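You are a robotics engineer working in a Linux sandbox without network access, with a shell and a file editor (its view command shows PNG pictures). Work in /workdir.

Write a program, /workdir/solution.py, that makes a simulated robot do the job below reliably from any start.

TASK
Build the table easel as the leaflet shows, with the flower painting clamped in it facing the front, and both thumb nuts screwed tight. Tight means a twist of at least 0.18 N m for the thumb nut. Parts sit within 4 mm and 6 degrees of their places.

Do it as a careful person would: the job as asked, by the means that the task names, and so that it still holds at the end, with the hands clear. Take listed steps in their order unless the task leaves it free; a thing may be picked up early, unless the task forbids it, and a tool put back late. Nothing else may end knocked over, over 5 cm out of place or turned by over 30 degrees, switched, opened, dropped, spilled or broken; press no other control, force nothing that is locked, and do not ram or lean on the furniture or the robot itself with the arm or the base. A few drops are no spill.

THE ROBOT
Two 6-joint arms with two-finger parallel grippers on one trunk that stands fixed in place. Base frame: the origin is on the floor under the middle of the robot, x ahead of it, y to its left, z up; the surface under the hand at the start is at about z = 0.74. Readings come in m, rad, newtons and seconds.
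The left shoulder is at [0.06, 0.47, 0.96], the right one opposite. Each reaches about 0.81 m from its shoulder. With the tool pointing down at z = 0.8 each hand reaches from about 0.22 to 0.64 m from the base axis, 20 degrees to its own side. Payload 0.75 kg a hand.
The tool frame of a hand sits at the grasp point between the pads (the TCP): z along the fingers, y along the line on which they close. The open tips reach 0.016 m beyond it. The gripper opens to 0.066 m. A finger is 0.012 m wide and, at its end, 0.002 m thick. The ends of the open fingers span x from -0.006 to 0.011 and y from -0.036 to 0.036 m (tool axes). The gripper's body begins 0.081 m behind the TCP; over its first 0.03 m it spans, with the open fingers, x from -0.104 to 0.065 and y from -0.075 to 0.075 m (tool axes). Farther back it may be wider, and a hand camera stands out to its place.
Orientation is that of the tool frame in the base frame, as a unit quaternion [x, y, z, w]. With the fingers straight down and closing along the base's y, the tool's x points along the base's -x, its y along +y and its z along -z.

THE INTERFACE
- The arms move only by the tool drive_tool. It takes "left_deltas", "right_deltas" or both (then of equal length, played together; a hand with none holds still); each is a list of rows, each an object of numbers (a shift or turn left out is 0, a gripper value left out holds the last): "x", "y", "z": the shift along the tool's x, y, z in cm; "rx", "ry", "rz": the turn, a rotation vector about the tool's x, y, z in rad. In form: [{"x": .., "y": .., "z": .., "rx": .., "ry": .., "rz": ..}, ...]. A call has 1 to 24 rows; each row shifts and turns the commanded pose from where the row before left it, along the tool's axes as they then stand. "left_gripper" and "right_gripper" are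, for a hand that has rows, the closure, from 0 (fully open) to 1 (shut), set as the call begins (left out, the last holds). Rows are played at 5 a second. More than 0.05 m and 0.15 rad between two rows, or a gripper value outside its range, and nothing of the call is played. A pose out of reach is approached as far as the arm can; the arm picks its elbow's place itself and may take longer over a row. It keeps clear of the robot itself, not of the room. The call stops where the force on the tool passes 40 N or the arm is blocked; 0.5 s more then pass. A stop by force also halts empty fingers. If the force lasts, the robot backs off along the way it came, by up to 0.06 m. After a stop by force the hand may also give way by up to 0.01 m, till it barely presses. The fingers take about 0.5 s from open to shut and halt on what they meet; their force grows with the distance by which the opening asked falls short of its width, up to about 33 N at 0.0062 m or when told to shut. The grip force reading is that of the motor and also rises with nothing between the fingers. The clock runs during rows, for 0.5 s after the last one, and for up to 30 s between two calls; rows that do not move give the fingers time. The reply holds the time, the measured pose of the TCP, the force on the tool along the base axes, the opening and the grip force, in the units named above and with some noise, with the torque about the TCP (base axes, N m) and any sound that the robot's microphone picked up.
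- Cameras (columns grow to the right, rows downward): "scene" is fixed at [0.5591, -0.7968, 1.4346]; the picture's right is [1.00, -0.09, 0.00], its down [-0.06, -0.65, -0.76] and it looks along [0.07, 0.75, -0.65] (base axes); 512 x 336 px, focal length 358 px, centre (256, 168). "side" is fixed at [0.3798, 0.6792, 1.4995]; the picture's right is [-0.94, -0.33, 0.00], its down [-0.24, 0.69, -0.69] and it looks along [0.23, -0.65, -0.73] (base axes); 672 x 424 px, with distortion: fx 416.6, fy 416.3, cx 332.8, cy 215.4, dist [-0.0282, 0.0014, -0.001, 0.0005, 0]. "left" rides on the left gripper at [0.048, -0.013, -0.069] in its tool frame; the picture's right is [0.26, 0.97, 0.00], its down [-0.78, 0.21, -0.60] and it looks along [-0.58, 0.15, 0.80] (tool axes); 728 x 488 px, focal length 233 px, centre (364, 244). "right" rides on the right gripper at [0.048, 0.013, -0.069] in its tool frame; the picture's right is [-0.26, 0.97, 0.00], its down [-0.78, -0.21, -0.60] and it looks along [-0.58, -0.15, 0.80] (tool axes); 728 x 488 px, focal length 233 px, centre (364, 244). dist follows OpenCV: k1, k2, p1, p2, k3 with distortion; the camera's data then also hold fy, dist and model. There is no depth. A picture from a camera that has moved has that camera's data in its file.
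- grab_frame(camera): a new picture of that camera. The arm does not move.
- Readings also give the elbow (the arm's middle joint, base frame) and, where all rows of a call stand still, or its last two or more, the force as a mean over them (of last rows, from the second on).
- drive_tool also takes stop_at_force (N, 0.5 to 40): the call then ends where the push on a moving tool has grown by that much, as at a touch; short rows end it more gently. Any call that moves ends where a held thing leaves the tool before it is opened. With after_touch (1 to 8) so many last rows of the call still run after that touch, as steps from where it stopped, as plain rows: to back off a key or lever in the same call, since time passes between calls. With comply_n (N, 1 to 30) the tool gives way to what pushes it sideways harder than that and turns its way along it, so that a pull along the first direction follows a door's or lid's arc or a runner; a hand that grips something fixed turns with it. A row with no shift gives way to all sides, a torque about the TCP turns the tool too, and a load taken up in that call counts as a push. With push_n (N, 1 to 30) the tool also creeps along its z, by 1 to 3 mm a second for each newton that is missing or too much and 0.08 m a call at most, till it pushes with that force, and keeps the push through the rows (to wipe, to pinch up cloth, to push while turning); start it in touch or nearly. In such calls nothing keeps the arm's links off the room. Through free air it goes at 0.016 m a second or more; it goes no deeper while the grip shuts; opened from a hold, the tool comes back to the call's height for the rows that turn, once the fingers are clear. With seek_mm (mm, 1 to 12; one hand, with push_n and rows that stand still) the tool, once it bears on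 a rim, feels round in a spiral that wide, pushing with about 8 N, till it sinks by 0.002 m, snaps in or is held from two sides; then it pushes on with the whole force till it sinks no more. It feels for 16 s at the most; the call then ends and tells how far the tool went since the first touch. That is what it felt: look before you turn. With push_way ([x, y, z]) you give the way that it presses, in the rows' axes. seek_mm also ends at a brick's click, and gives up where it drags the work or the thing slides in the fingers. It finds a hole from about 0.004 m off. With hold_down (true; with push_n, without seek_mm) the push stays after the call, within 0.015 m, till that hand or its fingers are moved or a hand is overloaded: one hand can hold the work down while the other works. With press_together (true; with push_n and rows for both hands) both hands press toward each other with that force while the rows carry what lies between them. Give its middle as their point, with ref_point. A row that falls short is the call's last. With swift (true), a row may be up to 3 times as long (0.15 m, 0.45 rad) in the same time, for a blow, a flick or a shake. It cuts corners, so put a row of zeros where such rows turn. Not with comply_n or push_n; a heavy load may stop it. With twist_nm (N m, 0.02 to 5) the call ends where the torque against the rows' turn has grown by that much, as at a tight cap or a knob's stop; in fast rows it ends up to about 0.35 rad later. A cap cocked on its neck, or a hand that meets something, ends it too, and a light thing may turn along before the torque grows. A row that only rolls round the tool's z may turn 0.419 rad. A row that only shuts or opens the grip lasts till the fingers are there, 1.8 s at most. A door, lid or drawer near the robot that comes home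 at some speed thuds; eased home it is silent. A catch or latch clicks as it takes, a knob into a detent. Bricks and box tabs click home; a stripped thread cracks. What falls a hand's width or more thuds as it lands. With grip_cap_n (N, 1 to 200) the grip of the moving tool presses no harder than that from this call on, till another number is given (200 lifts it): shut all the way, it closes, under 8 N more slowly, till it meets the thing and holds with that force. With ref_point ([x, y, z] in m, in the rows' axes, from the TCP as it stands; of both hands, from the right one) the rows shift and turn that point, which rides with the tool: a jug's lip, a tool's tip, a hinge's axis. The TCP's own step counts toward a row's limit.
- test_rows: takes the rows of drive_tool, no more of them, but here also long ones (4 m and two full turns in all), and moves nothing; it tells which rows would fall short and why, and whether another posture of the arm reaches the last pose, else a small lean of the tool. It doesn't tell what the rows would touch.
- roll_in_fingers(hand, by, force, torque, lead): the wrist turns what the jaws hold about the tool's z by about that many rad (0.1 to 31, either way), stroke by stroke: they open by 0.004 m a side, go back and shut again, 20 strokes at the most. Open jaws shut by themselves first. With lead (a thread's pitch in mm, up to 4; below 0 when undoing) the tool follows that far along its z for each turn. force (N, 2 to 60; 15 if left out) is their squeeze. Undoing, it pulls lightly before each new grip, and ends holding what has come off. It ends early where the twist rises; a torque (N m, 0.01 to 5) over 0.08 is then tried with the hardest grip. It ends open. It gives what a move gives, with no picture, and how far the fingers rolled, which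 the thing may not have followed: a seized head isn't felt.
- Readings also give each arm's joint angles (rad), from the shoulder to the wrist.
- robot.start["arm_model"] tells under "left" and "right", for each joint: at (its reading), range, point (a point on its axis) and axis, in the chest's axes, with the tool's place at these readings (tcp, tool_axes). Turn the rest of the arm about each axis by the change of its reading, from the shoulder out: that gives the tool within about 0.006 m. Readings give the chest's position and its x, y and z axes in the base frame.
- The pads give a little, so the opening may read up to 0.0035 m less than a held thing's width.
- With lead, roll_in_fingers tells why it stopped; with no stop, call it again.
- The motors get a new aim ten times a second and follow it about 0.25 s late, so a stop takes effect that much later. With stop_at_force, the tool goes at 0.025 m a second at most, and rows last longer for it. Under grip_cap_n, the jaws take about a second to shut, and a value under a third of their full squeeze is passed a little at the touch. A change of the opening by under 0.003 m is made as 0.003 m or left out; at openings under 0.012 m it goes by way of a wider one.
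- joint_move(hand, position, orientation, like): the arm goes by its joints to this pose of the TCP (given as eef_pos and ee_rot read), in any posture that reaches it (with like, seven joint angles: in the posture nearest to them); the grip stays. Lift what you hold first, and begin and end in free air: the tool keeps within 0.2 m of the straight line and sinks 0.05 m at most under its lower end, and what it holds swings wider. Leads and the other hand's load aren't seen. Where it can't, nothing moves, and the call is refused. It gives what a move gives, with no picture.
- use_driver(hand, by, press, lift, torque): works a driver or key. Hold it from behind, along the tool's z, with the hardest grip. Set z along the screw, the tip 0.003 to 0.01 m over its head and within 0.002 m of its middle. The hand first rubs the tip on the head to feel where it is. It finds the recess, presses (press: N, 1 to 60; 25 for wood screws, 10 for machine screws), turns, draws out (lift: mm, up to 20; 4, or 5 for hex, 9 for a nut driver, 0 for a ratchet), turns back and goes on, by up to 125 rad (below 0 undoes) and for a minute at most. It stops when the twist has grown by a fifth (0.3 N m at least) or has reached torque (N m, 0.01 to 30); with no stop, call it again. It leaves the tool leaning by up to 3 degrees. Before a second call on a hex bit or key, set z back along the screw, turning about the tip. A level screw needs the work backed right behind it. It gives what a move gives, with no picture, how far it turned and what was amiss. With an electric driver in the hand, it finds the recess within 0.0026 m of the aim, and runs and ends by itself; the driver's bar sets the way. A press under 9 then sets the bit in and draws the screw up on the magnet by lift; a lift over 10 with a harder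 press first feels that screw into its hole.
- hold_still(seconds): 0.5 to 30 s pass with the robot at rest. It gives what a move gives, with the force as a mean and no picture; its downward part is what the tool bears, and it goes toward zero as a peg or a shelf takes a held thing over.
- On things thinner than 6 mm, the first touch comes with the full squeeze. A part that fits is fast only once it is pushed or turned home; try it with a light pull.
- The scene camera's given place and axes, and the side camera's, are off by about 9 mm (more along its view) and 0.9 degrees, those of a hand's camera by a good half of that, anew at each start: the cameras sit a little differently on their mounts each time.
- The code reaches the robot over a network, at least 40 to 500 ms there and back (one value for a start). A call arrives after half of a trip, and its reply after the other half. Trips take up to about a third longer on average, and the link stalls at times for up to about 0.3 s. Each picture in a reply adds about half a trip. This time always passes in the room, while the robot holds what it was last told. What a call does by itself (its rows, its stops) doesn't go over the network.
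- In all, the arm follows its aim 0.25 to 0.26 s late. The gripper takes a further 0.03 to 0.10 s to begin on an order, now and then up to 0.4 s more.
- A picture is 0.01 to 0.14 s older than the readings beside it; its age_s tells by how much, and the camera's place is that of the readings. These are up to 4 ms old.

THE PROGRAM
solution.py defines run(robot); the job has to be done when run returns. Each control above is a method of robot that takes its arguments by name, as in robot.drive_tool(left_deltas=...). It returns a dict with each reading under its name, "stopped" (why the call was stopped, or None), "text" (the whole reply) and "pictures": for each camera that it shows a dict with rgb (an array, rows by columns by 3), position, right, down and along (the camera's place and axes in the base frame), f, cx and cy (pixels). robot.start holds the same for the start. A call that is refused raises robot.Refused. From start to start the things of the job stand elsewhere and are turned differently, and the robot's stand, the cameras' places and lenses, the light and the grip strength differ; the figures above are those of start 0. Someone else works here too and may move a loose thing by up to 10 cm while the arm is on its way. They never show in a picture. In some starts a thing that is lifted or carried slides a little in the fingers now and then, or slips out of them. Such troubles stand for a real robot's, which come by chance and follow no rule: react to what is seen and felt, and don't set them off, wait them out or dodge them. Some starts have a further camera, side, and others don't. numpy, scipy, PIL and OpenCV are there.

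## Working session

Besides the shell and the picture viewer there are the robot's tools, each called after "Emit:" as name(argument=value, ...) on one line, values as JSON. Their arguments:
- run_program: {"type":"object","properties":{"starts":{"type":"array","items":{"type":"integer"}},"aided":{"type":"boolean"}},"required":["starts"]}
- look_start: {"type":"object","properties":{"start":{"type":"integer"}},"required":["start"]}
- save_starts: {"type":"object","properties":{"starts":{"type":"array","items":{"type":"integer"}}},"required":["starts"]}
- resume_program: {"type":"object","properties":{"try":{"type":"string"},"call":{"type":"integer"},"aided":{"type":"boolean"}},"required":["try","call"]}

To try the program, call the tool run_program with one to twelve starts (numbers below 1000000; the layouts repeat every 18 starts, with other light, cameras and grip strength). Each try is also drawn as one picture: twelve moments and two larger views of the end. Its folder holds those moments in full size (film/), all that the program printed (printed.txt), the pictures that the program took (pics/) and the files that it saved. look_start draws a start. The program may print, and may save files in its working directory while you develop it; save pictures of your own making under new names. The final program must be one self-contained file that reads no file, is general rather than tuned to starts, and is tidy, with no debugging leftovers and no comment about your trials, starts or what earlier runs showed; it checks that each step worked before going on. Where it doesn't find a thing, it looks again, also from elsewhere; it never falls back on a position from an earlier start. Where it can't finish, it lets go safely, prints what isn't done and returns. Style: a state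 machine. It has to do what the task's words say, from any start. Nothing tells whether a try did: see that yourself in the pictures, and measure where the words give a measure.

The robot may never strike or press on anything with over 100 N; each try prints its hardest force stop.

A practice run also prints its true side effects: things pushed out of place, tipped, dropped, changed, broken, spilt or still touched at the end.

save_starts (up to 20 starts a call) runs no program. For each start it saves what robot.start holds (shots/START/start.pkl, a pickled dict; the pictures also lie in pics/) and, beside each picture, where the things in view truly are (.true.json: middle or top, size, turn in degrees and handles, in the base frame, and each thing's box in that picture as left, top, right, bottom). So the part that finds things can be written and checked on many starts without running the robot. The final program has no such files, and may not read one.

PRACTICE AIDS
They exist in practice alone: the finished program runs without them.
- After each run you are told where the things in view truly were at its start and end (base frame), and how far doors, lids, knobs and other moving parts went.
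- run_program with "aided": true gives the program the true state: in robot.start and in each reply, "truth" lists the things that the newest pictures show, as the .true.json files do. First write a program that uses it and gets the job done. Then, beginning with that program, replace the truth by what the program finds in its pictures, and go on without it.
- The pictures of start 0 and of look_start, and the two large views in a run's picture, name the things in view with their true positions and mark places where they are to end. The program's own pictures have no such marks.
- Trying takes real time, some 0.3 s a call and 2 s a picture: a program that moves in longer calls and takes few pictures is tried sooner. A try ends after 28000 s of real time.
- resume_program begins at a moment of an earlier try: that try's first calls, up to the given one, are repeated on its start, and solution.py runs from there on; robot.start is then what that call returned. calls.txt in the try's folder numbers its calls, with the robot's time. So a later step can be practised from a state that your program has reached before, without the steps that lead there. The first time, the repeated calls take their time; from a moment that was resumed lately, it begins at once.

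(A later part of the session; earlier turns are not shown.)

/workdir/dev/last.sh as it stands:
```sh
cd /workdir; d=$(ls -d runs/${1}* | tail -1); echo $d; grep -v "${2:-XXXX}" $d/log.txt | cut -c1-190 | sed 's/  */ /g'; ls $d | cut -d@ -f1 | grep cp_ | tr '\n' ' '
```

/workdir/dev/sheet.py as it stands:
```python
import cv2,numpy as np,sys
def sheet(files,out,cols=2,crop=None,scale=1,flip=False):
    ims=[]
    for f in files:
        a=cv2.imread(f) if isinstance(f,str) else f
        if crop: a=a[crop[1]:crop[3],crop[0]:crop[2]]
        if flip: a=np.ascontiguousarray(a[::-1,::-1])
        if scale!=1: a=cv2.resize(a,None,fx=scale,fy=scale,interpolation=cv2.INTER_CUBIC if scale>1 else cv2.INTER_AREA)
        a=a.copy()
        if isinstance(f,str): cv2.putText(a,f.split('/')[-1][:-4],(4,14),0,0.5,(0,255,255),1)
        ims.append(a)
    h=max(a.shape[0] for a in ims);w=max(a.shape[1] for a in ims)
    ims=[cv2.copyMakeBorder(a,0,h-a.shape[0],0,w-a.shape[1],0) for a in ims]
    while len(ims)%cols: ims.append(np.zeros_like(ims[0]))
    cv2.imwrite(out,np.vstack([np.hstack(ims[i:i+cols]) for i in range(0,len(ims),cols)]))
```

```bash
cd /workdir && cat src/h_look.py src/i_plan.py src/j_hands.py
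```

```text
# ---------------------------------------------------------------- looking

def square(middle, half):
    return middle + half * np.array([[0, 0, 0], [1, 1, 0], [1, -1, 0], [-1, 1, 0], [-1, -1, 0]])


class Eyes:
    """Takes the hand cameras to where they see something."""

    def __init__(self, robot):
        self.robot, self.world = robot, World()
        self.arms = self.left, self.right = [Arm(side, robot, self.world) for side in ('left', 'right')]
        self.left.other, self.right.other = self.right, self.left
        self.dice = np.random.default_rng(0)

    def vantages(self, arm, points, distance, toward, spread, cost=None, room=20 * MM, but=(), floor=0.0):
        """Joint angles from which the camera sees points past its fingers, the best first."""
        points, count, dice = np.atleast_2d(points), 4000, self.dice
        ways = unit(unit(toward) + spread * dice.normal(size=(count, 3)) * dice.random((count, 1)))
        across = unit(np.cross(ways, dice.normal(size=(count, 3))))
        spots = about(0, -dice.uniform(0.2, 0.6, count)) @ about(1, dice.normal(0, 0.12, count))
        ranges = distance * dice.uniform(0.9, 1.4, count)
        cameras = np.tile(np.eye(4), (count, 1, 1))
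        cameras[:, :3, :3] = np.stack([across, np.cross(-ways, across), -ways], axis=-1) @ spots
        cameras[:, :3, 3] = points.mean(0) + ways * ranges[:, None]
        tools = cameras @ inv(arm.mount)
        Q, margin = arm.chain.solve(tools)
        lens = arm.lens
        pixels = lens.project((points - cameras[:, None, :3, 3]) @ cameras[:, :3, :3])[0]
        fingers = cover(lens, [(b.T, s) for b in arm.gripper(inv(arm.mount))[:2] for s in b.shape.solids], 21)
        hidden = ~lens.inside(pixels, 25) | (sample(fingers.astype(np.uint8), pixels) > 0)
        costs = (1 - ways @ unit(toward)) * 3 / max(spread, 0.3) + 2 * ranges / distance + 4 * hidden.mean(1)
        costs += 0.25 * np.linalg.norm((Q - arm.q) * [1.5, 1.5, 1.5, 1, 1, 0.6], axis=1) if cost is None else cost(Q)
        order = [k for k in np.argsort(costs) if margin[k] > 0.08 and tools[k, 2, 3] > floor]
        bodies = [b for b in self.world.known() + arm.other.gripper(arm.other.T) if b not in but]
        for k in order[:400]:
            sight = points - cameras[k, :3, 3]
            free = cast(bodies, cameras[k, :3, 3], unit(sight))[0] > np.linalg.norm(sight, axis=1) - 10 * MM
            if free.mean() > 0.74 and arm.clearance(Q[k])[0] >= room:
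                yield Q[k]

    def look(self, arm, *wishes, **more):
        """A view from the best vantage that has a free way to it, or None."""
        for q in islice(self.vantages(arm, *wishes, **more), 3):
            corners = arm.route(q)
            if corners:
                arm.travel(q, corners)
                return arm.view()
        return None

    def park(self, arm):
        """Take an arm out of the other one's way, hand down and high."""
        out = unit([1, -0.25 * np.sign(arm.chain.shoulder[1]), 0])
        R = np.column_stack([-out, np.cross(out, -Z), -Z])
        q = arm.chain.solve(pose(arm.chain.shoulder + 0.33 * out + 0.08 * Z, R))[0]
        if norm(q - arm.q) > 0.1:
            arm.travel(q)

    def varied_views(self, arm, point, distance, count, earlier=(), floor=0.0):
        """Views of a point from postures as unlike each other as can be."""
        views = list(earlier)
        for _ in range(count):
            taken = np.array([v.reading for v in views] + [arm.reading])

            def sameness(Q):
                return -2.0 * np.minimum(cdist(Q * [2, 2, 2, 1, 1, 0.7], taken * [2, 2, 2, 1, 1, 0.7]).min(1), 1.6)

            toward = Z + 0.6 * unit((arm.chain.shoulder - point) * [1, 1, 0])
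            view = self.look(arm, square(point, 0.08), distance, toward, 0.8, sameness, but=[self.world.base],
                             floor=floor)
            views += [view] if view else []
        return views[len(earlier):]

    def update(self, views):
        for view in views:
            view.T = view.arm.chain.tool(view.reading + view.arm.offset) @ view.arm.mount
            view.riders, view.gain = view.arm.gripper(inv(view.arm.mount))[:2], view.arm.gain
            view.__dict__.pop('image', None)

    def sight_base(self, view, doubt):
        """The camera's pose in the base's frame, with its spread, or None."""
        base, rest = self.world.base, self.world.base.T
        hunt([view], Slack([base], doubt, view.T), [base])
        slack = Slack([base], (15, 5), view.T)
        share, points = fit([view], [base], [slack], self.world.known(), (12, 8, 6, 4, 3, 2))[base]
        seen, base.T = inv(base.T) @ view.T, rest
        return (view, seen, slack.spread) if share > 0.6 and points > 60 else None

    def calibrate(self):
        """Find the base, and from it and the fingers where the cameras and the hands truly are."""
        base, views, mounts = self.world.base, [], {}
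        for arm in self.arms:
            self.park(arm)
        for middle in ([0.52, 0, TABLE_Z], [0.55, 0.15, TABLE_Z], [0.55, -0.15, TABLE_Z]):
            for arm in self.arms:
                views += self.varied_views(arm, np.array(middle), 0.32, 3, floor=TABLE_Z + 0.2)
                self.park(arm)
                own = [v for v in views if v.arm is arm]
                arm.gain = white_balance(own)
                self.update(own)
                mounts[arm] = fit_mount(arm, own)
                arm.mount = mounts[arm][0]
            self.update(views)
            if any(search(base, [view], self.world) for view in views[::-1]):
                break
        else:
            raise Trouble('the base is nowhere in view')
        self.world.lay(base, base.middle()[:2], about(2, heading(base.T[:3, 0])))
        for doubt in ((6, 2.5), (3, 0.8), None, (2, 0.5)):
            if doubt is None:
                for arm in self.arms:
                    views += self.varied_views(arm, base.middle(), 0.24, 3, [v for v in views if v.arm is arm],
                                               floor=TABLE_Z + 0.15)
                    self.park(arm)
                continue
            sightings = [s for s in (self.sight_base(view, doubt) for view in views) if s]
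            errors = calibrate(self.arms, mounts, sightings, base)
            self.update(views)
        for arm in self.arms:
            if sum(s[0].arm is arm and error < 6 for s, error in zip(sightings, errors)) < 3:
                raise Trouble(f'the {arm.side} camera\'s views of the base do not agree')
        return views


# ---------------------------------------------------------------- planning grasps

PADS = np.array([3.65, 0, 11]) * MM  # where the finger tips bear, in the tool's frame
HOVER = 6 * MM


class Grasp:
    """A tool pose T in a part's frame, with the width that it spans and how poor a hold it gives."""

    def __init__(self, T, width, cost):
        self.T, self.width, self.cost = T, width, cost


def grasps(part, leans=(0,)):
    out = []
    for point, closing, width, cost in part.grips:
        for y in (closing, -closing):
            for angle in np.arange(0, 360, 7.5) * DEG:
                z = rot(y * angle) @ np.roll(closing, 1)
                for lean in leans:
                    R = np.column_stack([np.cross(y, z), y, z]) @ about(0, lean * DEG)
                    out.append(Grasp(pose(np.array(point) * MM - R @ PADS, R), width * MM, cost + abs(lean) / 2))
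    return out


def line(T, shift, step=12 * MM):
    """Poses from T to T moved by shift."""
    count = int(norm(shift) / step) + 2
    return np.array([shifted(T, shift * k) for k in np.linspace(0, 1, count)])


def awkwardness(arm, tools):
    """The cost of ways (rows of tool poses): an arm is clumsy near its limits, stretched, or with a straight wrist."""
    Q, margin = arm.chain.solve(tools)
    cost = 3 * ramp(margin, 0.08, 0) ** 2 + 2 * ramp(Q[..., 2], 1.1, 0.5) ** 2 + ramp(Q[..., 4], 0.6, 0.2) ** 2
    lowest = (tools[..., 2, :3] @ HOUSING_BALLS[:, :3].T - HOUSING_BALLS[:, 3]).min(-1) + tools[..., 2, 3]
    fair = (margin.min(-1) > 0.005) & (lowest.min(-1) > TABLE_Z) & (np.abs(np.diff(Q, axis=-2)).max((-1, -2)) < 1.2)
    return np.where(fair, cost.max(-1), np.inf)


def cramp(room):
    return np.inf if room < 1 * MM else 3 * ramp(room, 8 * MM, 1 * MM) ** 2


def way_out(arm, T, opening, ignore=(), length=35 * MM):
    """The shift that takes the open hand off T with the most room, and that room."""
    best, back = (None, -np.inf), -T[:3, 2]
    for way in (back, unit(back + Z), Z):
        Q, margin = arm.chain.solve(line(T, way * length, 7 * MM))
        if margin.min() > 0:
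            room = arm.clearance(Q, opening, ignore, load=False, other=False, enough=9 * MM).min()
            if room > best[1] + 0.5 * MM:
                best = way * length, room
            if room > 8 * MM or room < -4 * MM and way is back and arm.clearance(Q[0], opening, ignore, False, False) < 0:
                break
    return best


def gape(grasp):
    return min(grasp.width + 16 * MM, FULL_OPENING)


def ways_to(arm, part, path, holds):
    """For each grasp and each turn that leaves the part alike: the tool's way along the part's path, and its cost."""
    tools = np.array(path)[None, None] @ part.alike[None, :, None] @ np.array([g.T for g in holds])[:, None, None]
    return tools, awkwardness(arm, tools)


def roomiest(arm, part, grasp, tools, costs, resting):
    """The cheapest of some ways with room for the hand; each way begins where the hand is open. Cost and number."""
    best, ignore = (np.inf, None), () if resting else [part]
    opening = gape(grasp) if resting else min(grasp.width + 8 * MM, FULL_OPENING)
    for k in np.argsort(costs)[:18]:
        if costs[k] >= best[0]:
            break
        room = way_out(arm, tools[k, 0], opening, ignore)[1]
        if room > 1 * MM:
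            Q = arm.chain.solve(tools[k, 1:])[0]
            room = min(room, arm.clearance(Q, grasp.width, [part], False, False, 9 * MM).min())
        best = min(best, (costs[k] + cramp(room), k), key=lambda b: b[0])
    return best


def plan(arms, part, path, leans=(0,), extra=lambda arm, tools: 0):
    """The best arm and grasp to take a part from where it lies along a path (listed from its end), or None."""
    holds, options, best = grasps(part, leans), [], (np.inf, None)
    for arm in arms:
        picks, places = (ways_to(arm, part, way, holds) for way in (line(part.T, Z * 30 * MM, 30 * MM), path))
        costs = places[1] + extra(arm, places[0])
        for k, grasp in enumerate(holds):
            options.append((grasp.cost + picks[1][k].min() + costs[k].min(), arm, grasp,
                            picks[0][k], picks[1][k], places[0][k], costs[k]))
    for bound, arm, grasp, pick_tools, pick_costs, place_tools, place_costs in sorted(options, key=lambda o: o[0]):
        if bound >= best[0]:
            break
        cost, pick = roomiest(arm, part, grasp, pick_tools, pick_costs, True)
        if cost + grasp.cost + place_costs.min() < best[0]:
            more, place = roomiest(arm, part, grasp, place_tools, place_costs, False)
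            if grasp.cost + cost + more < best[0]:
                best = grasp.cost + cost + more, (arm, grasp, pick, place)
    return best


# ---------------------------------------------------------------- taking and placing

class Hands(Eyes):
    """Grasps parts and brings them home, with the other hand's camera as a second eye."""

    def reach(self, arm, part, grasp, sigma):
        """Bring the open hand round a part, looking on the way."""
        out = way_out(arm, part.T @ grasp.T, gape(grasp))[0]
        arm.set_jaws(gape(grasp))
        arm.travel(arm.chain.solve(shifted(part.T @ grasp.T, out))[0])
        for share, wide in ((0.5, True), (0.0, False)):
            view, before = arm.view(), part.middle()
            match = refit(part, [view], self.world, sigma, wide, exact=1) * min(1, 0.3 + filled(part, [view], self.world))
            log('reach', part.name, round(match, 2), (part.middle() - before) / MM, gap(shifted(part.T @ grasp.T, out * (1 if wide else 0.5)), arm.T) / UNITS)  # dev
            snap('reach', [view], self.world, 2, at=part.T @ grasp.T @ [*PADS, 1], half=150)  # dev
            if match < 0.4 or norm(part.middle() - before) > 12 * MM:
                raise Trouble(f'the {part.name} is no longer where it was')
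            goal = shifted(part.T @ grasp.T, out * share)
            arm.slide(goal, 6 * MM)
            arm.settle(goal, (1.5, 1.5) if share else (1.2, 0.8, 1.0, 1.5, 1.5, 1.5))
            sigma = (1.5, 1)
        log('at grasp', gap(goal, arm.T) / UNITS)  # dev

    def shut(self, arm, part, grasp, **options):
        arm.set_jaws(0, **options)
        log('shut', arm.opening / MM, self.robot.last[arm.side + '_grip_force'])  # dev
        if not -5 * MM < arm.opening - grasp.width < 4 * MM:
            raise Trouble(f'the fingers shut to {arm.opening / MM:.0f} mm on the {part.name}')
        arm.hold(part)

    def check_hold(self, arm, sigma=(2, 3)):
        """See how the held part lies in the fingers."""
        part, view = arm.held, arm.view()
        before = arm.grip  # dev
        hunt([view], Slack([part], sigma, arm.T @ pose(PADS)), self.world.known())
        share, points = fit([view], [part], [Slack([part], sigma, arm.T @ pose(PADS))], self.world.known())[part]
        arm.hold(part)
        log('hold', round(share, 2), points, mm(pose(-PADS) @ arm.grip @ inv(before) @ pose(PADS)))  # dev
        snap('hold', [view], self.world)  # dev
        return share

    def let_go(self, arm, part, extra=8 * MM):
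        arm.hold(None)
        arm.set_jaws(min(arm.opening + extra, FULL_OPENING))
        out = way_out(arm, arm.T, arm.opening, [part])[0]
        arm.slide(shifted(arm.T, Z * 30 * MM if out is None else out), 5 * MM)

    def watch(self, arm, point, second=True, doubt=1.0):
        """Fit the easel and the held part in both hands' pictures. Gives the share of each one's edges found."""
        part, easel, known = arm.held, self.world.easel(), self.world.known()
        views, fingers = [arm.view()] + ([arm.other.view()] if second else []), arm.T @ pose(PADS)
        slacks = [Slack(easel, np.array([2, 0.5]) * doubt, pose(point)), Slack([part], np.array([1, 1.5]) * doubt, fingers)]
        fit(views, easel + [part], slacks + [Slack([v], (1.5, 0.3)) for v in views[1:]], known, (6, 4, 3))
        slacks = [Slack([b], (0.3, 0.2), pose(b.middle())) for b in easel] + [Slack([part], (0.5, 0.7), fingers)]
        shares = fit(views, easel + [part], slacks + [Slack([v], (0.3, 0.06)) for v in views[1:]], known, (2, 2))
        arm.hold(part)
        self.views = views  # dev
        return shares

    def second_eye(self, arm, point, axis, distance=0.13):
        """Take the other hand's camera to see a point from across this hand's line of sight."""
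        other = arm.other
        sight = unit((arm.T @ arm.mount)[:3, 3] - point)
        home = unit((other.chain.shoulder - point) * [1, 1, 0])
        across = unit(np.cross(axis, sight))
        across *= np.sign(across @ home)
        toward = unit(across + 0.7 * home + 0.5 * axis + 0.25 * Z)
        points = point + 4 * MM * np.array([[0, 0, 0], across, -across, axis, 3 * axis])
        return self.look(other, points, distance, toward, 0.6, but=[arm.held], floor=TABLE_Z + 0.07) is not None
```

```bash
cd /workdir && cat src/k_job.py; cat dev/off.py dev/show.py dev/draw.py dev/ideal.py dev/dry.py
```

```text
# ---------------------------------------------------------------- the job

class Job(Hands):
    """The state machine: each state does one thing and names the next."""

    def __init__(self, robot):
        super().__init__(robot)
        world = self.world
        self.steps = [(world.uprights, 1), (world.uprights, -1), (world.pins, 1), (world.pins, -1), ([world.ledge], 0),
                      ([world.painting], 0), ([world.clamp], 0), ([world.rail], 0), (world.nuts, 1), (world.nuts, -1)]
        self.state = 'survey'

    def survey(self):
        world, views = self.world, self.calibrate()
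        for arm in self.arms:
            side = np.sign(arm.chain.shoulder[1])
            spot = square(world.base.T[:3, 3] + [-0.04, 0.28 * side, 0], 0.13)
            for toward in ([-0.35, 0.45 * side, 1], [-0.35, -0.35 * side, 1], [-0.7, 0, 1]):
                views.append(self.look(arm, spot, 0.3, toward, 0.2, floor=TABLE_Z + 0.17))
            self.park(arm)
        views = [v for v in views if v]
        for part in world.parts[1:]:
            search(part, views, world)
            if part is world.painting:
                part.T = world.boards[1].T @ IN_HOLDER
                judge(part, views, world)
            log(part.name, part.T is not None and mm(part.T))  # dev
        self.home = world.base.T
        return 'draw_base'

    def draw_base(self):
        world, base = self.world, self.world.base
        middle = apply(self.home, (BASE.low + BASE.high) / 2)
        goal = pose(R=about(2, heading(self.home[:3, 0]) + 24 * DEG))
        goal = shifted(goal, middle + 0.038 * unit([-1, np.clip((0.02 - middle[1]) * 12, -0.7, 0.7), 0]) - apply(goal, (BASE.low + BASE.high) / 2))
        path = np.array([nudged(base.T, gap(goal, base.T) * k) for k in np.linspace(0, 1, 5)])
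        options = []
        for arm in self.arms:
            holds = grasps(base)
            tools, costs = ways_to(arm, base, path, holds)
            options += [(costs[k, 0] + abs(g.T[2, 2] + 0.7), arm, g, tools[k], costs[k]) for k, g in enumerate(holds)]
        for cost, arm, grasp, tools, costs in sorted(options, key=lambda o: o[0]):
            if roomiest(arm, base, grasp, tools, costs, True)[1] is not None:
                break
        log('drag', arm.side, cost, mm(grasp.T), mm(goal))  # dev
        self.reach(arm, base, grasp, (3, 1))
        self.shut(arm, base, grasp)
        for _ in range(6):
            d = gap(goal, base.T) * [1, 1, 0, 0, 0, 1]
            if norm(d[:2]) < 4 * MM and abs(d[5]) < 2 * DEG:
                break
            arm.slide(nudged(base.T, d * 0.7) @ inv(arm.grip), 4 * MM, False, base.T[:3, 3])
            log('dragged', mm(base.T))  # dev
        self.let_go(arm, base, 20 * MM)
        view = self.look(arm, square(base.middle(), 0.08), 0.22, [-0.3, 0.3 * np.sign(arm.chain.shoulder[1]), 1], 0.3, but=[base])
        share = refit(base, [view], world, (4, 4, 1, 0.3, 0.3, 2), True, exact=1)
        log('base', share, mm(base.T), (base.middle() - middle) / MM)  # dev
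        self.park(arm)
        return 'choose'

    def way_in(self, part, side):
        outs = np.linspace(0, part.way + HOVER + 10 * MM, int(part.way / 0.02) + 3)
        return [self.world.place(part, side, out) for out in outs]

    def choose(self):
        if not self.steps:
            return None
        parts, self.side = self.steps[0]
        plans = []
        for leans in ((0,), (0, -8, 8, -16, 16)):
            plans = [(*plan(self.arms, p, self.way_in(p, self.side), leans, self.blindness(p)), p) for p in parts if not p.built]
            cost, best, self.part = min(plans, key=lambda p: p[0])
            if cost < 5:
                break
        if best is None:
            raise Trouble(f'no arm can bring the {self.part.name} to its place')
        self.arm, self.grasp, pick, _ = best
        self.part.T = self.part.T @ self.part.alike[pick]
        log('plan', self.part.name, self.arm.side, round(cost, 1), apply(self.grasp.T, PADS) / MM, (self.part.T @ self.grasp.T)[:3, :3].T.ravel())  # dev
        return 'take'

    def mouths(self, part):
        """Where the part first meets the easel."""
        points = [(0, 0, 0)] if self.side else [(0, y * MM, 0) for y in (-SPAN, SPAN)]
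        return apply(self.world.place(part, self.side, part.way), points)

    def blindness(self, part):
        def cost(arm, tools):
            cameras = tools[:, :, -1] @ arm.mount
            local = (self.mouths(part) - cameras[..., None, :3, 3]) @ cameras[..., :3, :3]
            pixels, depth = arm.lens.project(local)
            return 1.5 * (1 - np.mean(arm.lens.inside(pixels, 20) & (depth > 0), axis=-1))
        return cost

    def take(self):
        arm, part = self.arm, self.part
        self.park(arm.other)
        self.reach(arm, part, self.grasp, (3, 2))
        self.shut(arm, part, self.grasp)
        arm.slide(shifted(arm.T, Z * 30 * MM), 4 * MM)
        self.check_hold(arm)
        return 'carry'

    def recover(self):
        arm, part = self.arm, self.part
        arm.hold(None)
        arm.set_jaws(40 * MM)
        near, part.T = part.middle() * [1, 1, 0] + Z * TABLE_Z, None
        side = np.sign(arm.chain.shoulder[1])
        views = [self.look(arm, square(near, 0.1), 0.25, toward, 0.2, floor=TABLE_Z + 0.14)
                 for toward in ([-0.35, 0.45 * side, 1], [-0.35, -0.35 * side, 1])]
        views = [v for v in views if v]
        found = search(part, views, self.world, near, 0.15)
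        snap('refound', views, self.world)  # dev
        if not found:
            raise Trouble(f'the {part.name} is lost')
        return 'choose'

    def carry(self):
        arm, part, world = self.arm, self.part, self.world
        held = Grasp(inv(arm.grip), arm.opening, 0)
        tools, costs = ways_to(arm, part, self.way_in(part, self.side), [held])
        cost, k = roomiest(arm, part, held, tools[0], (costs + self.blindness(part)(arm, tools))[0], False)
        if k is None:
            raise Trouble(f'the {part.name} cannot be brought home as it lies in the fingers')
        self.twist = part.alike[k]
        log('carry', cost, k, arm.chain.solve(tools[0, k, -1])[0] / DEG)  # dev
        arm.travel(arm.chain.solve(tools[0, k, -1])[0])
        arm.claim = list(arm.chain.solve(tools[0, k, ::2])[0])
        axis = world.place(part, self.side)[:3, 2]
        mouth = min(self.mouths(part), key=lambda p: norm(p - arm.other.chain.shoulder))
        self.second = self.second_eye(arm, mouth, axis)
        arm.claim = []
        return 'align'

    def tool_for(self, out):
        return self.world.place(self.part, self.side, out) @ self.twist @ inv(self.arm.grip)

    def offset(self):
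        """How far the held part is from home, in the axes of its place."""
        home = self.world.place(self.part, self.side) @ self.twist
        out = (self.part.T[:3, 3] - home[:3, 3]) @ home[:3, 2]
        there = self.world.place(self.part, self.side, out)
        d = gap(inv(there) @ self.part.T @ inv(self.twist), np.eye(4))
        d[2] = out
        return d

    def steer(self, out, within, **more):
        return self.arm.settle(self.tool_for(out), within, self.world.place(self.part, self.side, out), **more)

    def see(self, doubt=1.0):
        mouth = self.mouths(self.part).mean(0)
        shares = self.watch(self.arm, mouth, self.second, doubt)
        log('see', self.offset() / UNITS, [(b.name[:4], round(s, 2), n) for b, (s, n) in shares.items() if n], round(self.arm.opening / MM, 1))  # dev
        snap('see', self.views, self.world, 3, at=self.part.T[:3, 3] if self.side else mouth, half=110 if self.side else 240)  # dev
        return self.offset()

    def align(self):
        part = self.part
        self.see(2.0)
        for out in (part.way + HOVER, part.way + 2.5 * MM, part.way + 2.5 * MM, part.way + 2.5 * MM):
            self.steer(out, (0.5, 0.5, 1.5, 0.7, 0.7, 0.7), tries=8)
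            d = self.see()
            if norm(d[:2]) < 0.7 * MM and d[2] < part.way + 5 * MM:
                break
        return 'insert'

    def insert(self):
        arm, part = self.arm, self.part
        for mark in (part.way - 4 * MM, max(part.way - 12 * MM, 0), part.way / 2, 0):
            stalls = 0
            while self.offset()[2] > mark + 0.5 * MM and stalls < 3:
                out = self.offset()[2]
                step = (2 if out > part.way - 4 * MM else 4 if out > part.way - 30 * MM else 8) * MM + 2 * MM * stalls
                arm.follow([arm.chain.solve(self.tool_for(out - step))[0]], False)
                stalls = stalls + 1 if out - self.offset()[2] < 0.4 * MM else 0
                log('  in', self.offset() / UNITS, arm.force)  # dev
            self.see()
        return 'release'

    def release(self):
        arm, part = self.arm, self.part
        self.let_go(arm, part)
        part.built = True
        self.steps.pop(0)
        views = [arm.view(), arm.other.view()]
        share = refit(part, views, self.world, (1.5, 1.5), exact=1)
        log('released', share, self.offset() / UNITS)  # dev
        snap('released', views, self.world)  # dev
        for each in (arm.other, arm):
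            self.park(each)
        return 'choose'
"""Offline: load src + harness; replies(run) ; replay(run, checkpoint)"""
import sys,pickle,glob,json,time,os
sys.path.insert(0,'/workdir/dev')
from sheet import sheet
from plot import plot
OFFLINE=True
for _f in sorted(glob.glob('/workdir/src/*.py'))+['/workdir/dev/harness.py','/workdir/dev/draw.py']:
    exec(compile(open(_f).read(),_f,'exec'),globals())
def rundir(run): return sorted(glob.glob(f'/workdir/runs/*{run}'))[-1]
def replies(run):
    out={}
    with open(rundir(run)+'/replies.pkl','rb') as f:
        while True:
            try: n,name,kw,r=pickle.load(f)
            except (EOFError,pickle.UnpicklingError): return out
            out[n]=(name,kw,r)
def decode(r):
    r=dict(r)
    if r.get('pictures'): r['pictures']={c:dict(p,rgb=cv2.imdecode(p['rgb'],1)) for c,p in r['pictures'].items()}
    return r
class Done(BaseException): pass
class Fake:
    class Refused(Exception): pass
    def __init__(s,run,n=None,until=None):
        s.R=replies(run);s.n=min(s.R) if n is None else n;s.start=decode(s.R[min(s.R)][2]);s.until=until or max(s.R)
    def __getattr__(s,name):
        def call(**kw):
            s.n+=1
            if s.n>s.until: raise Done(f'end {s.n}')
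            if s.R[s.n][0]!=name: raise Done(f'diverged at {s.n}: {name} vs {s.R[s.n][0]}')
            return decode(s.R[s.n][2])
        return call
def load_cp(run,name,until=None):
    p=sorted(glob.glob(rundir(run)+f'/cp_*{name}*.pkl'))[-1];n=int(os.path.basename(p)[3:7])
    Spy(Fake(run,n,until),n);return restore(p)
def truth_of(start):
    T={}
    for f in glob.glob(f'/workdir/shots/{start%18}/pics/*.true.json'):
        for t in json.load(open(f))['things']: T[(t['name'],tuple(t['centre']))]=t
    return list(T.values())
"""show.py run n1 n2 .. : contact sheet of the snaps with those call numbers -> v/a.png"""
import sys,glob; sys.path.insert(0,'/workdir/dev')
from sheet import sheet
d=sorted(glob.glob(f'/workdir/runs/{sys.argv[1]}*'))[-1]
fs=[f for n in sys.argv[3:] for f in glob.glob(f'{d}/{int(n):04d}_*.jpg')]
sheet(fs,'/workdir/v/a.png',int(sys.argv[2]))
def draw(view,world,scale=2,only=None,outlines=None,crop=None,gamma=1):
    rgb=view.rgb if gamma==1 else (255*(view.rgb/255.)**gamma).astype(np.uint8)
    im=cv2.resize(rgb[:,:,::-1],None,fx=scale,fy=scale,interpolation=cv2.INTER_CUBIC)
    def pt(p): return tuple(np.round(((p+0.5)*scale-0.5)*16).astype(int))
    bodies=world+view.grippers()
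    for b in (bodies if only is None else only):
        sh,T=b.shape,b.T
        if not len(sh.points): continue
        w=apply(T,sh.points);px,d=view.project(w);eye=view.T[:3,3]
        facing=np.einsum('nij,nj->ni',sh.normals,apply(inv(T),eye)-sh.points)>0
        k=np.flatnonzero((d>0.02)&view.inside(px,0)&np.where(sh.smooth,facing.sum(1)==1,facing.any(1)))
        k=k[cast(bodies,eye,view.rays(px[k]))[0]>np.linalg.norm(w[k]-eye,axis=1)-0.7e-3]
        a=np.round((px[k]+0.5)*scale-0.5).astype(int); im[np.minimum(a[:,1],im.shape[0]-1),np.minimum(a[:,0],im.shape[1]-1)]=(0,255,0)
    for o in outlines or []:
        for p,f in zip(o.target,o.strength>0): cv2.circle(im,pt(p),16,(255,0,255) if f else (0,0,255),-1,8,4)
    if crop is not None: im=im[max(0,int(crop[1]*scale)):int(crop[3]*scale),max(0,int(crop[0]*scale)):int(crop[2]*scale)]
    return im
"""A world made from the truth of a layout (for offline planning studies)."""
NAMES={'upright':'easel upright','stop pin':'stop pin','ledge':'easel ledge','painting':'flower painting','clamp':'canvas clamp','head rail':'head rail','thumb nut':'thumb nut','base':'easel base','upright board':'upright board','rail board':'rail board'}
class Still:
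    def __init__(s,K): s.start=pickle.load(open(f'/workdir/shots/{K}/start.pkl','rb'))
def ideal(K):
    E=Eyes(Still(K)); W=E.world; T=truth_of(K); used=[]
    for p in W.parts:
        c=[t for t in T if t['name']==NAMES[p.name] and t not in used]
        if not c:
            t=[t for t in T if t['name']=='flower painting'][0]; R=about(2,(t['yaw']+90)*DEG)
            W.lay(p,(t['centre']-R@[0.105,0,0])[:2],R); continue
        t=c[0]; used.append(t); R=about(2,(t['yaw']+90)*DEG)
        if p in W.uprights: R=about(2,(t['yaw']+90)*DEG)@about(1,np.pi/2)
        if p in W.pins and t['tilt']>45: R=about(2,t['yaw']*DEG)@about(1,np.pi/2)
        p.T=pose(R=R); p.T=shifted(p.T,t['centre']-p.middle())
    for a in E.arms:
        out=unit([1,-0.25*np.sign(a.chain.shoulder[1]),0]); a.reading=a.chain.solve(pose(a.chain.shoulder+0.33*out+0.08*Z,np.column_stack([-out,np.cross(out,-Z),-Z])))[0]
    return E
"""dry.py experiment run cp : run an experiment against a kinematic fake (pictures are stale) to catch crashes."""
exec(open('/workdir/dev/off.py').read())
exec(compile(open(f'/workdir/dev/{sys.argv[1]}.py').read(),sys.argv[1],'exec'))
class Kin:
    class Refused(Exception): pass
    def __init__(s): s.start={'time_s':1,'left_eef_pos':[0]*3,'right_eef_pos':[0]*3}
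    def attach(s,E): s.E=E; s.T={a.side:a.aim for a in E.arms}; s.o={a.side:a.opening for a in E.arms}
    def reply(s):
        r={'stopped':None,'text':'','time_s':1}
        for k,T in s.T.items():
            r.update({k+'_eef_pos':T[:3,3],k+'_ee_rot':Rotation.from_matrix(T[:3,:3]).as_quat(),k+'_opening':s.o[k],k+'_wrist_force':[0]*3,k+'_wrist_torque':[0]*3,k+'_grip_force':0})
        return r
    def hold_still(s,**kw): return s.reply()
    def drive_tool(s,**kw):
        for k in s.T:
            for r in kw.get(k+'_deltas',[]): s.T[k]=s.T[k]@pose(np.array([r['x'],r['y'],r['z']])/100,rot([r['rx'],r['ry'],r['rz']]))
            if k+'_gripper' in kw: s.o[k]=max(0.066*(1-kw[k+'_gripper']),0.013)
        return s.reply()
    def grab_frame(s,camera):
        a=getattr(s.E,camera); C=s.T[camera]@a.given_mount
        return {'pictures':{camera:dict(rgb=np.full((488,728,3),120,np.uint8),position=C[:3,3],right=C[:3,0],down=C[:3,1],along=C[:3,2],f=a.lens.f,cx=364,cy=244)}}
def resumed(robot):
    spy=Spy(robot); E=restore(sorted(glob.glob(rundir(sys.argv[2])+f'/cp_*{sys.argv[3]}*.pkl'))[-1]); robot.attach(E); return spy,E
def snap(*a,**k): pass
run(Kin())
```

```bash
cd /workdir && cat src/g_search.py; dev/last.sh 022 '  in' | tail -40; python dev/show.py 022 1 142 151 161
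```

```text
# ---------------------------------------------------------------- finding things

CELL = 2.5 * MM
AREA = np.stack(np.meshgrid(np.arange(0.25, 0.85, CELL), np.arange(-0.65, 0.65, CELL), indexing='ij'), axis=-1)


def ramp(x, zero, one):
    return np.clip((x - zero) / (one - zero), 0, 1)


def likeness(colours, material):
    """From 0 to 1: how much each colour looks like a material."""
    r, g, b = np.moveaxis(colours + 1, -1, 0)
    light, warm, red = (r + g + b) / 3, (r - b) / (r + b), (r - g) / (r + g)
    grey = ramp(np.abs(warm), 0.15, 0.08) * ramp(np.abs(red), 0.12, 0.06)
    brown = ramp(warm, 0.08, 0.16) * ramp(red, 0.3, 0.24) * ramp(red, 0.0, 0.04)
    if material == WOOD:
        return brown * ramp(light, 62, 85)
    if material == BOARD:
        return brown * (0.6 + 0.4 * ramp(light, 110, 80))
    if material == RED:
        return ramp(red, 0.25, 0.38)
    if material == KNOB:
        return grey * ramp(light, 100, 80)
    return grey * (ramp(light, 135, 165) if material == WHITE else ramp(light, 55, 80))


def cover(view, solids, grow=3):
    """A mask of the pixels that (pose, solid) pairs take up."""
    mask = np.zeros(view.rgb.shape[:2], np.uint8)
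    for T, solid in solids:
        pixels, depth = view.project(apply(T, solid.corners))
        if depth.min() > 0:
            cv2.fillConvexPoly(mask, cv2.convexHull(np.clip(pixels, -2e4, 2e4).round().astype(np.int32)), 1)
    return cv2.dilate(mask, np.ones((grow, grow), np.uint8)) > 0


def plan_view(views, material, z, bodies):
    """Over the table at height z: above 0 where the views agree on a material that no known body explains."""
    total, count = np.zeros(AREA.shape[:2]), np.zeros(AREA.shape[:2])
    for view in views:
        alike = (WOOD, BOARD) if material == BOARD else (material,)
        explained = cover(view, [(b.T, s) for b in bodies for s in b.shape.solids if s.material in alike])
        fingers = cover(view, [(b.T, s) for b in view.grippers() for s in b.shape.solids])
        vote = np.where(explained | fingers, 0, 2.6 * likeness(view.colours(), material) - 1.6)
        pixels, depth = view.project(np.dstack([AREA, np.full(AREA.shape[:2], z)]))
        weight = view.inside(pixels) * (depth > 0.03) / (0.02 + depth ** 2)
        seen = sample(np.dstack([vote, 1 - fingers - 0.5 * (explained & ~fingers)]).astype(np.float32), pixels)
        total, count = total + weight * seen[..., 0], count + weight * seen[..., 1]
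    return np.clip(total / (count + 1), -1, 1).astype(np.float32)


def guesses(part, rest, views, world, near, reach, count=4):
    """Poses at which the part's footprint fills a patch of its colour, the likeliest first."""
    own = np.vstack([apply(rest, s.corners) for s in part.shape.solids if s.material == part.material])
    lowest, half = apply(rest, part.shape.corners)[:, 2].min(), np.ptp(own, axis=0)[:2] / 2
    offset = (apply(rest, (part.shape.low + part.shape.high) / 2) - (own.min(0) + own.max(0)) / 2)[:2]
    height = 8 * MM if part.material == BOARD else 6 * MM + (own[:, 2].min() + 2 * own[:, 2].max()) / 3 - lowest
    others = [p for p in world.known() if p is not part]
    plan = plan_view(views, part.material, TABLE_Z + height, others)
    rim = np.clip(0.6 * half.min(), 5 * MM, 12 * MM)
    steps = np.arange(-int(norm(half + rim) / CELL), int(norm(half + rim) / CELL) + 1) * CELL
    cells = np.stack(np.meshgrid(steps, steps, indexing='ij'), axis=-1)
    yaws = np.arange(0, np.pi, 4 * DEG) if half.max() > 20 * MM else [0]
    scores = []
    for yaw in yaws:
        out = np.abs(cells @ about(2, yaw)[:2, :2]) - half
        inside, ring = out.max(-1) <= 0, (out.max(-1) > CELL) & (out.max(-1) < rim + CELL)
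        ends = ring & (out[..., half.argmax()] > CELL)
        kernel = inside / inside.sum() - 0.5 * ring / ring.sum() - 0.15 * ends / max(ends.sum(), 1)
        scores.append(cv2.filter2D(plan, -1, kernel.astype(np.float32), borderType=cv2.BORDER_CONSTANT))
    score, which = np.max(scores, axis=0), np.argmax(scores, axis=0)
    score[np.linalg.norm(AREA - near[:2], axis=-1) > reach] = -1
    for _ in range(count):
        cell = np.unravel_index(score.argmax(), score.shape)
        if score[cell] < 0.35:
            return
        upright_round = len(yaws) == 1 and abs(rest[2, 2]) > 0.9
        turns = [0] if upright_round else np.arange(8) * np.pi / 4 if len(yaws) == 1 else np.arange(part.halves) * np.pi
        yield [(AREA[cell] + about(2, yaw)[:2, :2] @ offset, about(2, yaw) @ rest[:3, :3])
               for yaw in yaws[which[cell]] + np.array(turns)]
        score[np.linalg.norm(AREA - AREA[cell], axis=-1) < max(25 * MM, 0.3 * half.max())] = -1


def jitter(views, exact=0):
    """The slack that the arms' readings leave to the cameras; the first few views are taken as exact."""
    return [Slack([view], (0.6, 0.12)) for view in views[exact:]]


def refit(part, views, world, sigma, wide=False, exact=0):
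    """Fit one part, within sigma along and about the room's axes. Gives the share of its edges that was found."""
    poses, bodies = [v.T for v in views], world.known()
    if wide:
        hunt(views, Slack([part], sigma, pose(part.middle())), bodies)
    share, points = fit(views, [part], [Slack([part], sigma, pose(part.middle()))] + jitter(views, exact), bodies)[part]
    for view, T in zip(views, poses):
        view.T = T
    return share


def filled(part, views, world):
    """How much the part's faces, where they should show, have its colour."""
    values = []
    for view in views:
        own = np.vstack([s.corners for s in part.shape.solids if s.material == part.material])
        mix = np.random.default_rng(0).dirichlet(np.full(len(own), 1.5 / len(own)), 150)
        pixels, depth = view.project(apply(part.T, mix @ own * 0.85 + own.mean(0) * 0.15))
        pixels, bodies = pixels[view.inside(pixels) & (depth > 0.02)], world.known() + view.grippers()
        _, _, material, which = cast(bodies, view.T[:3, 3], view.rays(pixels))
        pixels = pixels[(which == bodies.index(part)) & (material == part.material)].round().astype(int)
        values.extend(likeness(view.rgb[pixels[:, 1], pixels[:, 0]] * view.gain, part.material))
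    return np.sum(values) / (len(values) + 3)


def judge(part, views, world, sigma=(5, 5, 3, 3, 3, 4)):
    """Fit a part that is about in place in the nearest views. Gives from 0 to 1 how well it then matches them."""
    close = sorted((v for v in views if shows(v, part.middle(), world, part)),
                   key=lambda v: norm(v.T[:3, 3] - part.middle()))[:3]
    if not close:
        return 0.0
    share = refit(part, close, world, sigma, wide=True)
    return share * min(1, 0.3 + filled(part, close, world))


def search(part, views, world, near=np.array([0.5, 0.0]), reach=1.0):
    """Look for a part in some views and set its pose, None if it is not there. Says whether it was found."""
    best, found = 0.45, None
    for rest in part.rests:
        part.T = None
        for variants in list(guesses(part, rest, views, world, near, reach)):
            if best > 0.85:
                break
            for xy, R in variants:
                world.lay(part, xy, R)
                worth = judge(part, views, world)
                if worth > best:
                    best, found = worth, part.T
    part.T, part.worth = found, best
    return found is not None


def shows(view, point, world, but=None):
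    """Whether a point is in a view and not hidden."""
    pixel, depth = view.project(point)
    bodies = [b for b in world.known() + view.grippers() if b is not but]
    sight = point - view.T[:3, 3]
    return bool(depth > 0.03 and view.inside(pixel, 8)
                and cast(bodies, view.T[:3, 3], unit(sight)[None])[0][0] > norm(sight) - 12 * MM)


# ---------------------------------------------------------------- calibration

def white_balance(views):
    """Gains that turn the table, the commonest dull colour on it, into a middle grey."""
    points = np.c_[AREA[60:200:3, 60:-60:3].reshape(-1, 2)]
    points, colours = np.c_[points, np.full(len(points), TABLE_Z)], []
    for view in views:
        pixels, depth = view.project(points)
        pixels = pixels[view.inside(pixels) & (depth > 0.05)].round().astype(int)
        colours.extend(view.rgb[pixels[:, 1], pixels[:, 0]].astype(float) + 1)
    colours = np.array(colours)
    colours = colours[colours.mean(1) > 0.55 * np.percentile(colours.mean(1), 75)]
    warm = colours[:, 0] / colours[:, 2]
    return 120 / np.median(colours[warm <= np.percentile(warm, 50)], axis=0)


def fit_mount(arm, views):
    """The camera's pose on the hand and its spread, from the fingers, which stay dark in every picture."""
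    view, aloft = copy(views[0]), pose(3 * Z)
    view.__dict__.pop('image', None)
    grey = np.max([v.colours().mean(2) for v in views], axis=0)
    view.rgb, view.gain = np.dstack([np.minimum(grey, 135)] * 3), np.ones(3)
    view.T, view.riders, view.others = aloft @ arm.given_mount, [], []
    fingers = arm.gripper(aloft)[:2]
    slack = Slack(fingers, (6, 0.7), view.T)
    hunt([view], slack, fingers, blurs=(14, 8, 4, 2))
    shares = fit([view], fingers, [slack], fingers, (12, 8, 5, 3, 2))
    if min(share for share, _ in shares.values()) < 0.6:
        raise Trouble(f'the {arm.side} camera does not show its fingers clearly')
    return inv(fingers[0].T @ pose(Y * arm.opening / 2)) @ view.T, slack.spread


def calibrate(arms, mounts, sightings, base):
    """Joint offsets, camera mounts and the base's pose from sightings (view, camera in the base's frame, spread)."""
    rest = base.T

    def unpack(x):
        for k, arm in enumerate(arms):
            own = x[3 + 12 * k:15 + 12 * k]
            arm.offset, arm.mount = own[:6], mounts[arm][0] @ pose(own[6:9], rot(own[9:]))
        base.T = nudged(rest, np.array([x[0], x[1], 0, 0, 0, x[2]]))

    def weights(spread, floor):
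        return np.linalg.inv(np.linalg.cholesky(spread + np.diag(np.repeat(floor, 3) * UNITS) ** 2))

    def errors(x):
        unpack(x)
        out = []
        for k, arm in enumerate(arms):
            out += [arm.offset / (np.array([1.5, 0.5, 0.5, 2.5, 1.5, 1.5]) * DEG),
                    weights(mounts[arm][1], (0.1, 0.02)) @ x[9 + 12 * k:15 + 12 * k]]
        for view, seen, spread in sightings:
            T = view.arm.chain.tool(view.reading + view.arm.offset) @ view.arm.mount
            out.append(weights(spread, (0.5, 0.1)) @ gap(inv(base.T @ seen) @ T, np.eye(4)))
        return np.concatenate(out)

    start = np.r_[np.zeros(3), np.concatenate([np.r_[arm.offset, np.zeros(6)] for arm in arms])]
    result = least_squares(errors, start, loss='soft_l1', f_scale=2, x_scale=0.01)
    return np.linalg.norm(errors(result.x)[24:].reshape(-1, 6), axis=1)
runs/022_start0
[85] resumed /workdir/runs/021_start0/cp_0085_take0@2768_3830_3840_10409_3782_-3936_10430.pkl 5
[85] == STATE take0
[89] reach upright 0.98 [-0.74 -1.54 1.95] [-0.27 -0.4 0.5 -0.33 0.79 -0.17]
[91] reach upright 0.97 [-0.22 -0.32 -0.09] [ 0.26 0.42 -0.15 -0.07 -0.71 -0.2 ]
[92] at grasp [ 0.5 -0.41 0.31 0.17 -0.04 -0.13]
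[93] shut 20.799999999999997 33.2
[95] hold 0.91 200 [-1.8 0.5 1.4 1.8 -0.2 -0.3]
[96] == STATE carry0
[96] carry 6.189866701246379e-05 0 [ 58.3 54.38 64.28 -115.21 39.87 -53.39]
[97] STOP drive_tool stopped in row 4 (right hand): the held thing left the tool; the commanded pose is now the measured one
[97] TROUBLE the upright has left the fingers
[97] == STATE recover0
[102] == STATE choose0
[102] plan upright right 0.5 [ 0. 0. 130.] [ 0.03 -0.92 -0.39 -1. -0.02 -0.02 0.01 0.39 -0.92]
[102] == STATE take0
[105] reach upright 0.98 [-1.02 -1.53 0.98] [-2.89 -0.89 -3.14 -0.46 0.26 -0. ]
[107] reach upright 0.95 [-0.27 -0.87 1. ] [ 0.05 0.41 1.85 -0.07 -2.23 -0.04]
[110] at grasp [-0.27 -0.26 -0.55 0.07 -0.23 -0.34]
[111] shut 21.1 33.1
[113] hold 0.96 193 [ 0.7 -0.2 0.2 1.8 -0.3 -0.6]
[114] == STATE carry0
[114] carry 0.0380451193821902 1 [ 57.62 49.9 58.43 -77.45 33.26 -90.29]
[121] == STATE align0
[123] see [ 1.9 -2.06 42.73 -0.45 -0.13 -3.1 ] [('base', np.float64(0.89), 264), ('upri', np.float64(0.53), 345)] 21.1
[132] see [-0.59 -1.52 35.82 0.04 0.09 -0.12] [('base', np.float64(0.91), 256), ('upri', np.float64(0.6), 338)] 20.8
[142] see [ 0.13 -3.33 32.89 -0.38 -0.2 -0.28] [('base', np.float64(0.91), 261), ('upri', np.float64(0.6), 335)] 20.8
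[151] see [-0.4 -1.68 32.02 -0.06 -0.18 0. ] [('base', np.float64(0.92), 256), ('upri', np.float64(0.6), 339)] 20.8
[161] see [-0.5 -0.63 31.65 -0.17 -0.44 0.79] [('base', np.float64(0.91), 255), ('upri', np.float64(0.6), 338)] 20.8
[162] == STATE insert0
[168] see [ 0.01 -0.76 25.55 -0.04 -0.37 -0.02] [('base', np.float64(0.95), 256), ('upri', np.float64(0.6), 337)] 20.8
[174] see [ 0.19 -0.68 16.42 0.09 -0.37 0.52] [('base', np.float64(0.91), 257), ('upri', np.float64(0.63), 338)] 20.8
[177] see [ 0.04 -0.55 14.11 -0.07 -0.32 0.14] [('base', np.float64(0.92), 257), ('upri', np.float64(0.61), 339)] 20.8
[185] see [ 0.06 -0.61 -0.5 0.18 -0.23 -0.04] [('base', np.float64(0.93), 259), ('upri', np.float64(0.64), 336)] 20.8
[186] == STATE release0
[190] released 0.636604774535809 [-0.68 -0.77 -0.75 0.1 0.37 0.59]
cp_0096_carry0 cp_0097_recover0 cp_0102_choose0 cp_0102_take0 cp_0114_carry0 cp_0121_align0 cp_0162_insert0 cp_0186_release0 cp_0194_choose1 
```

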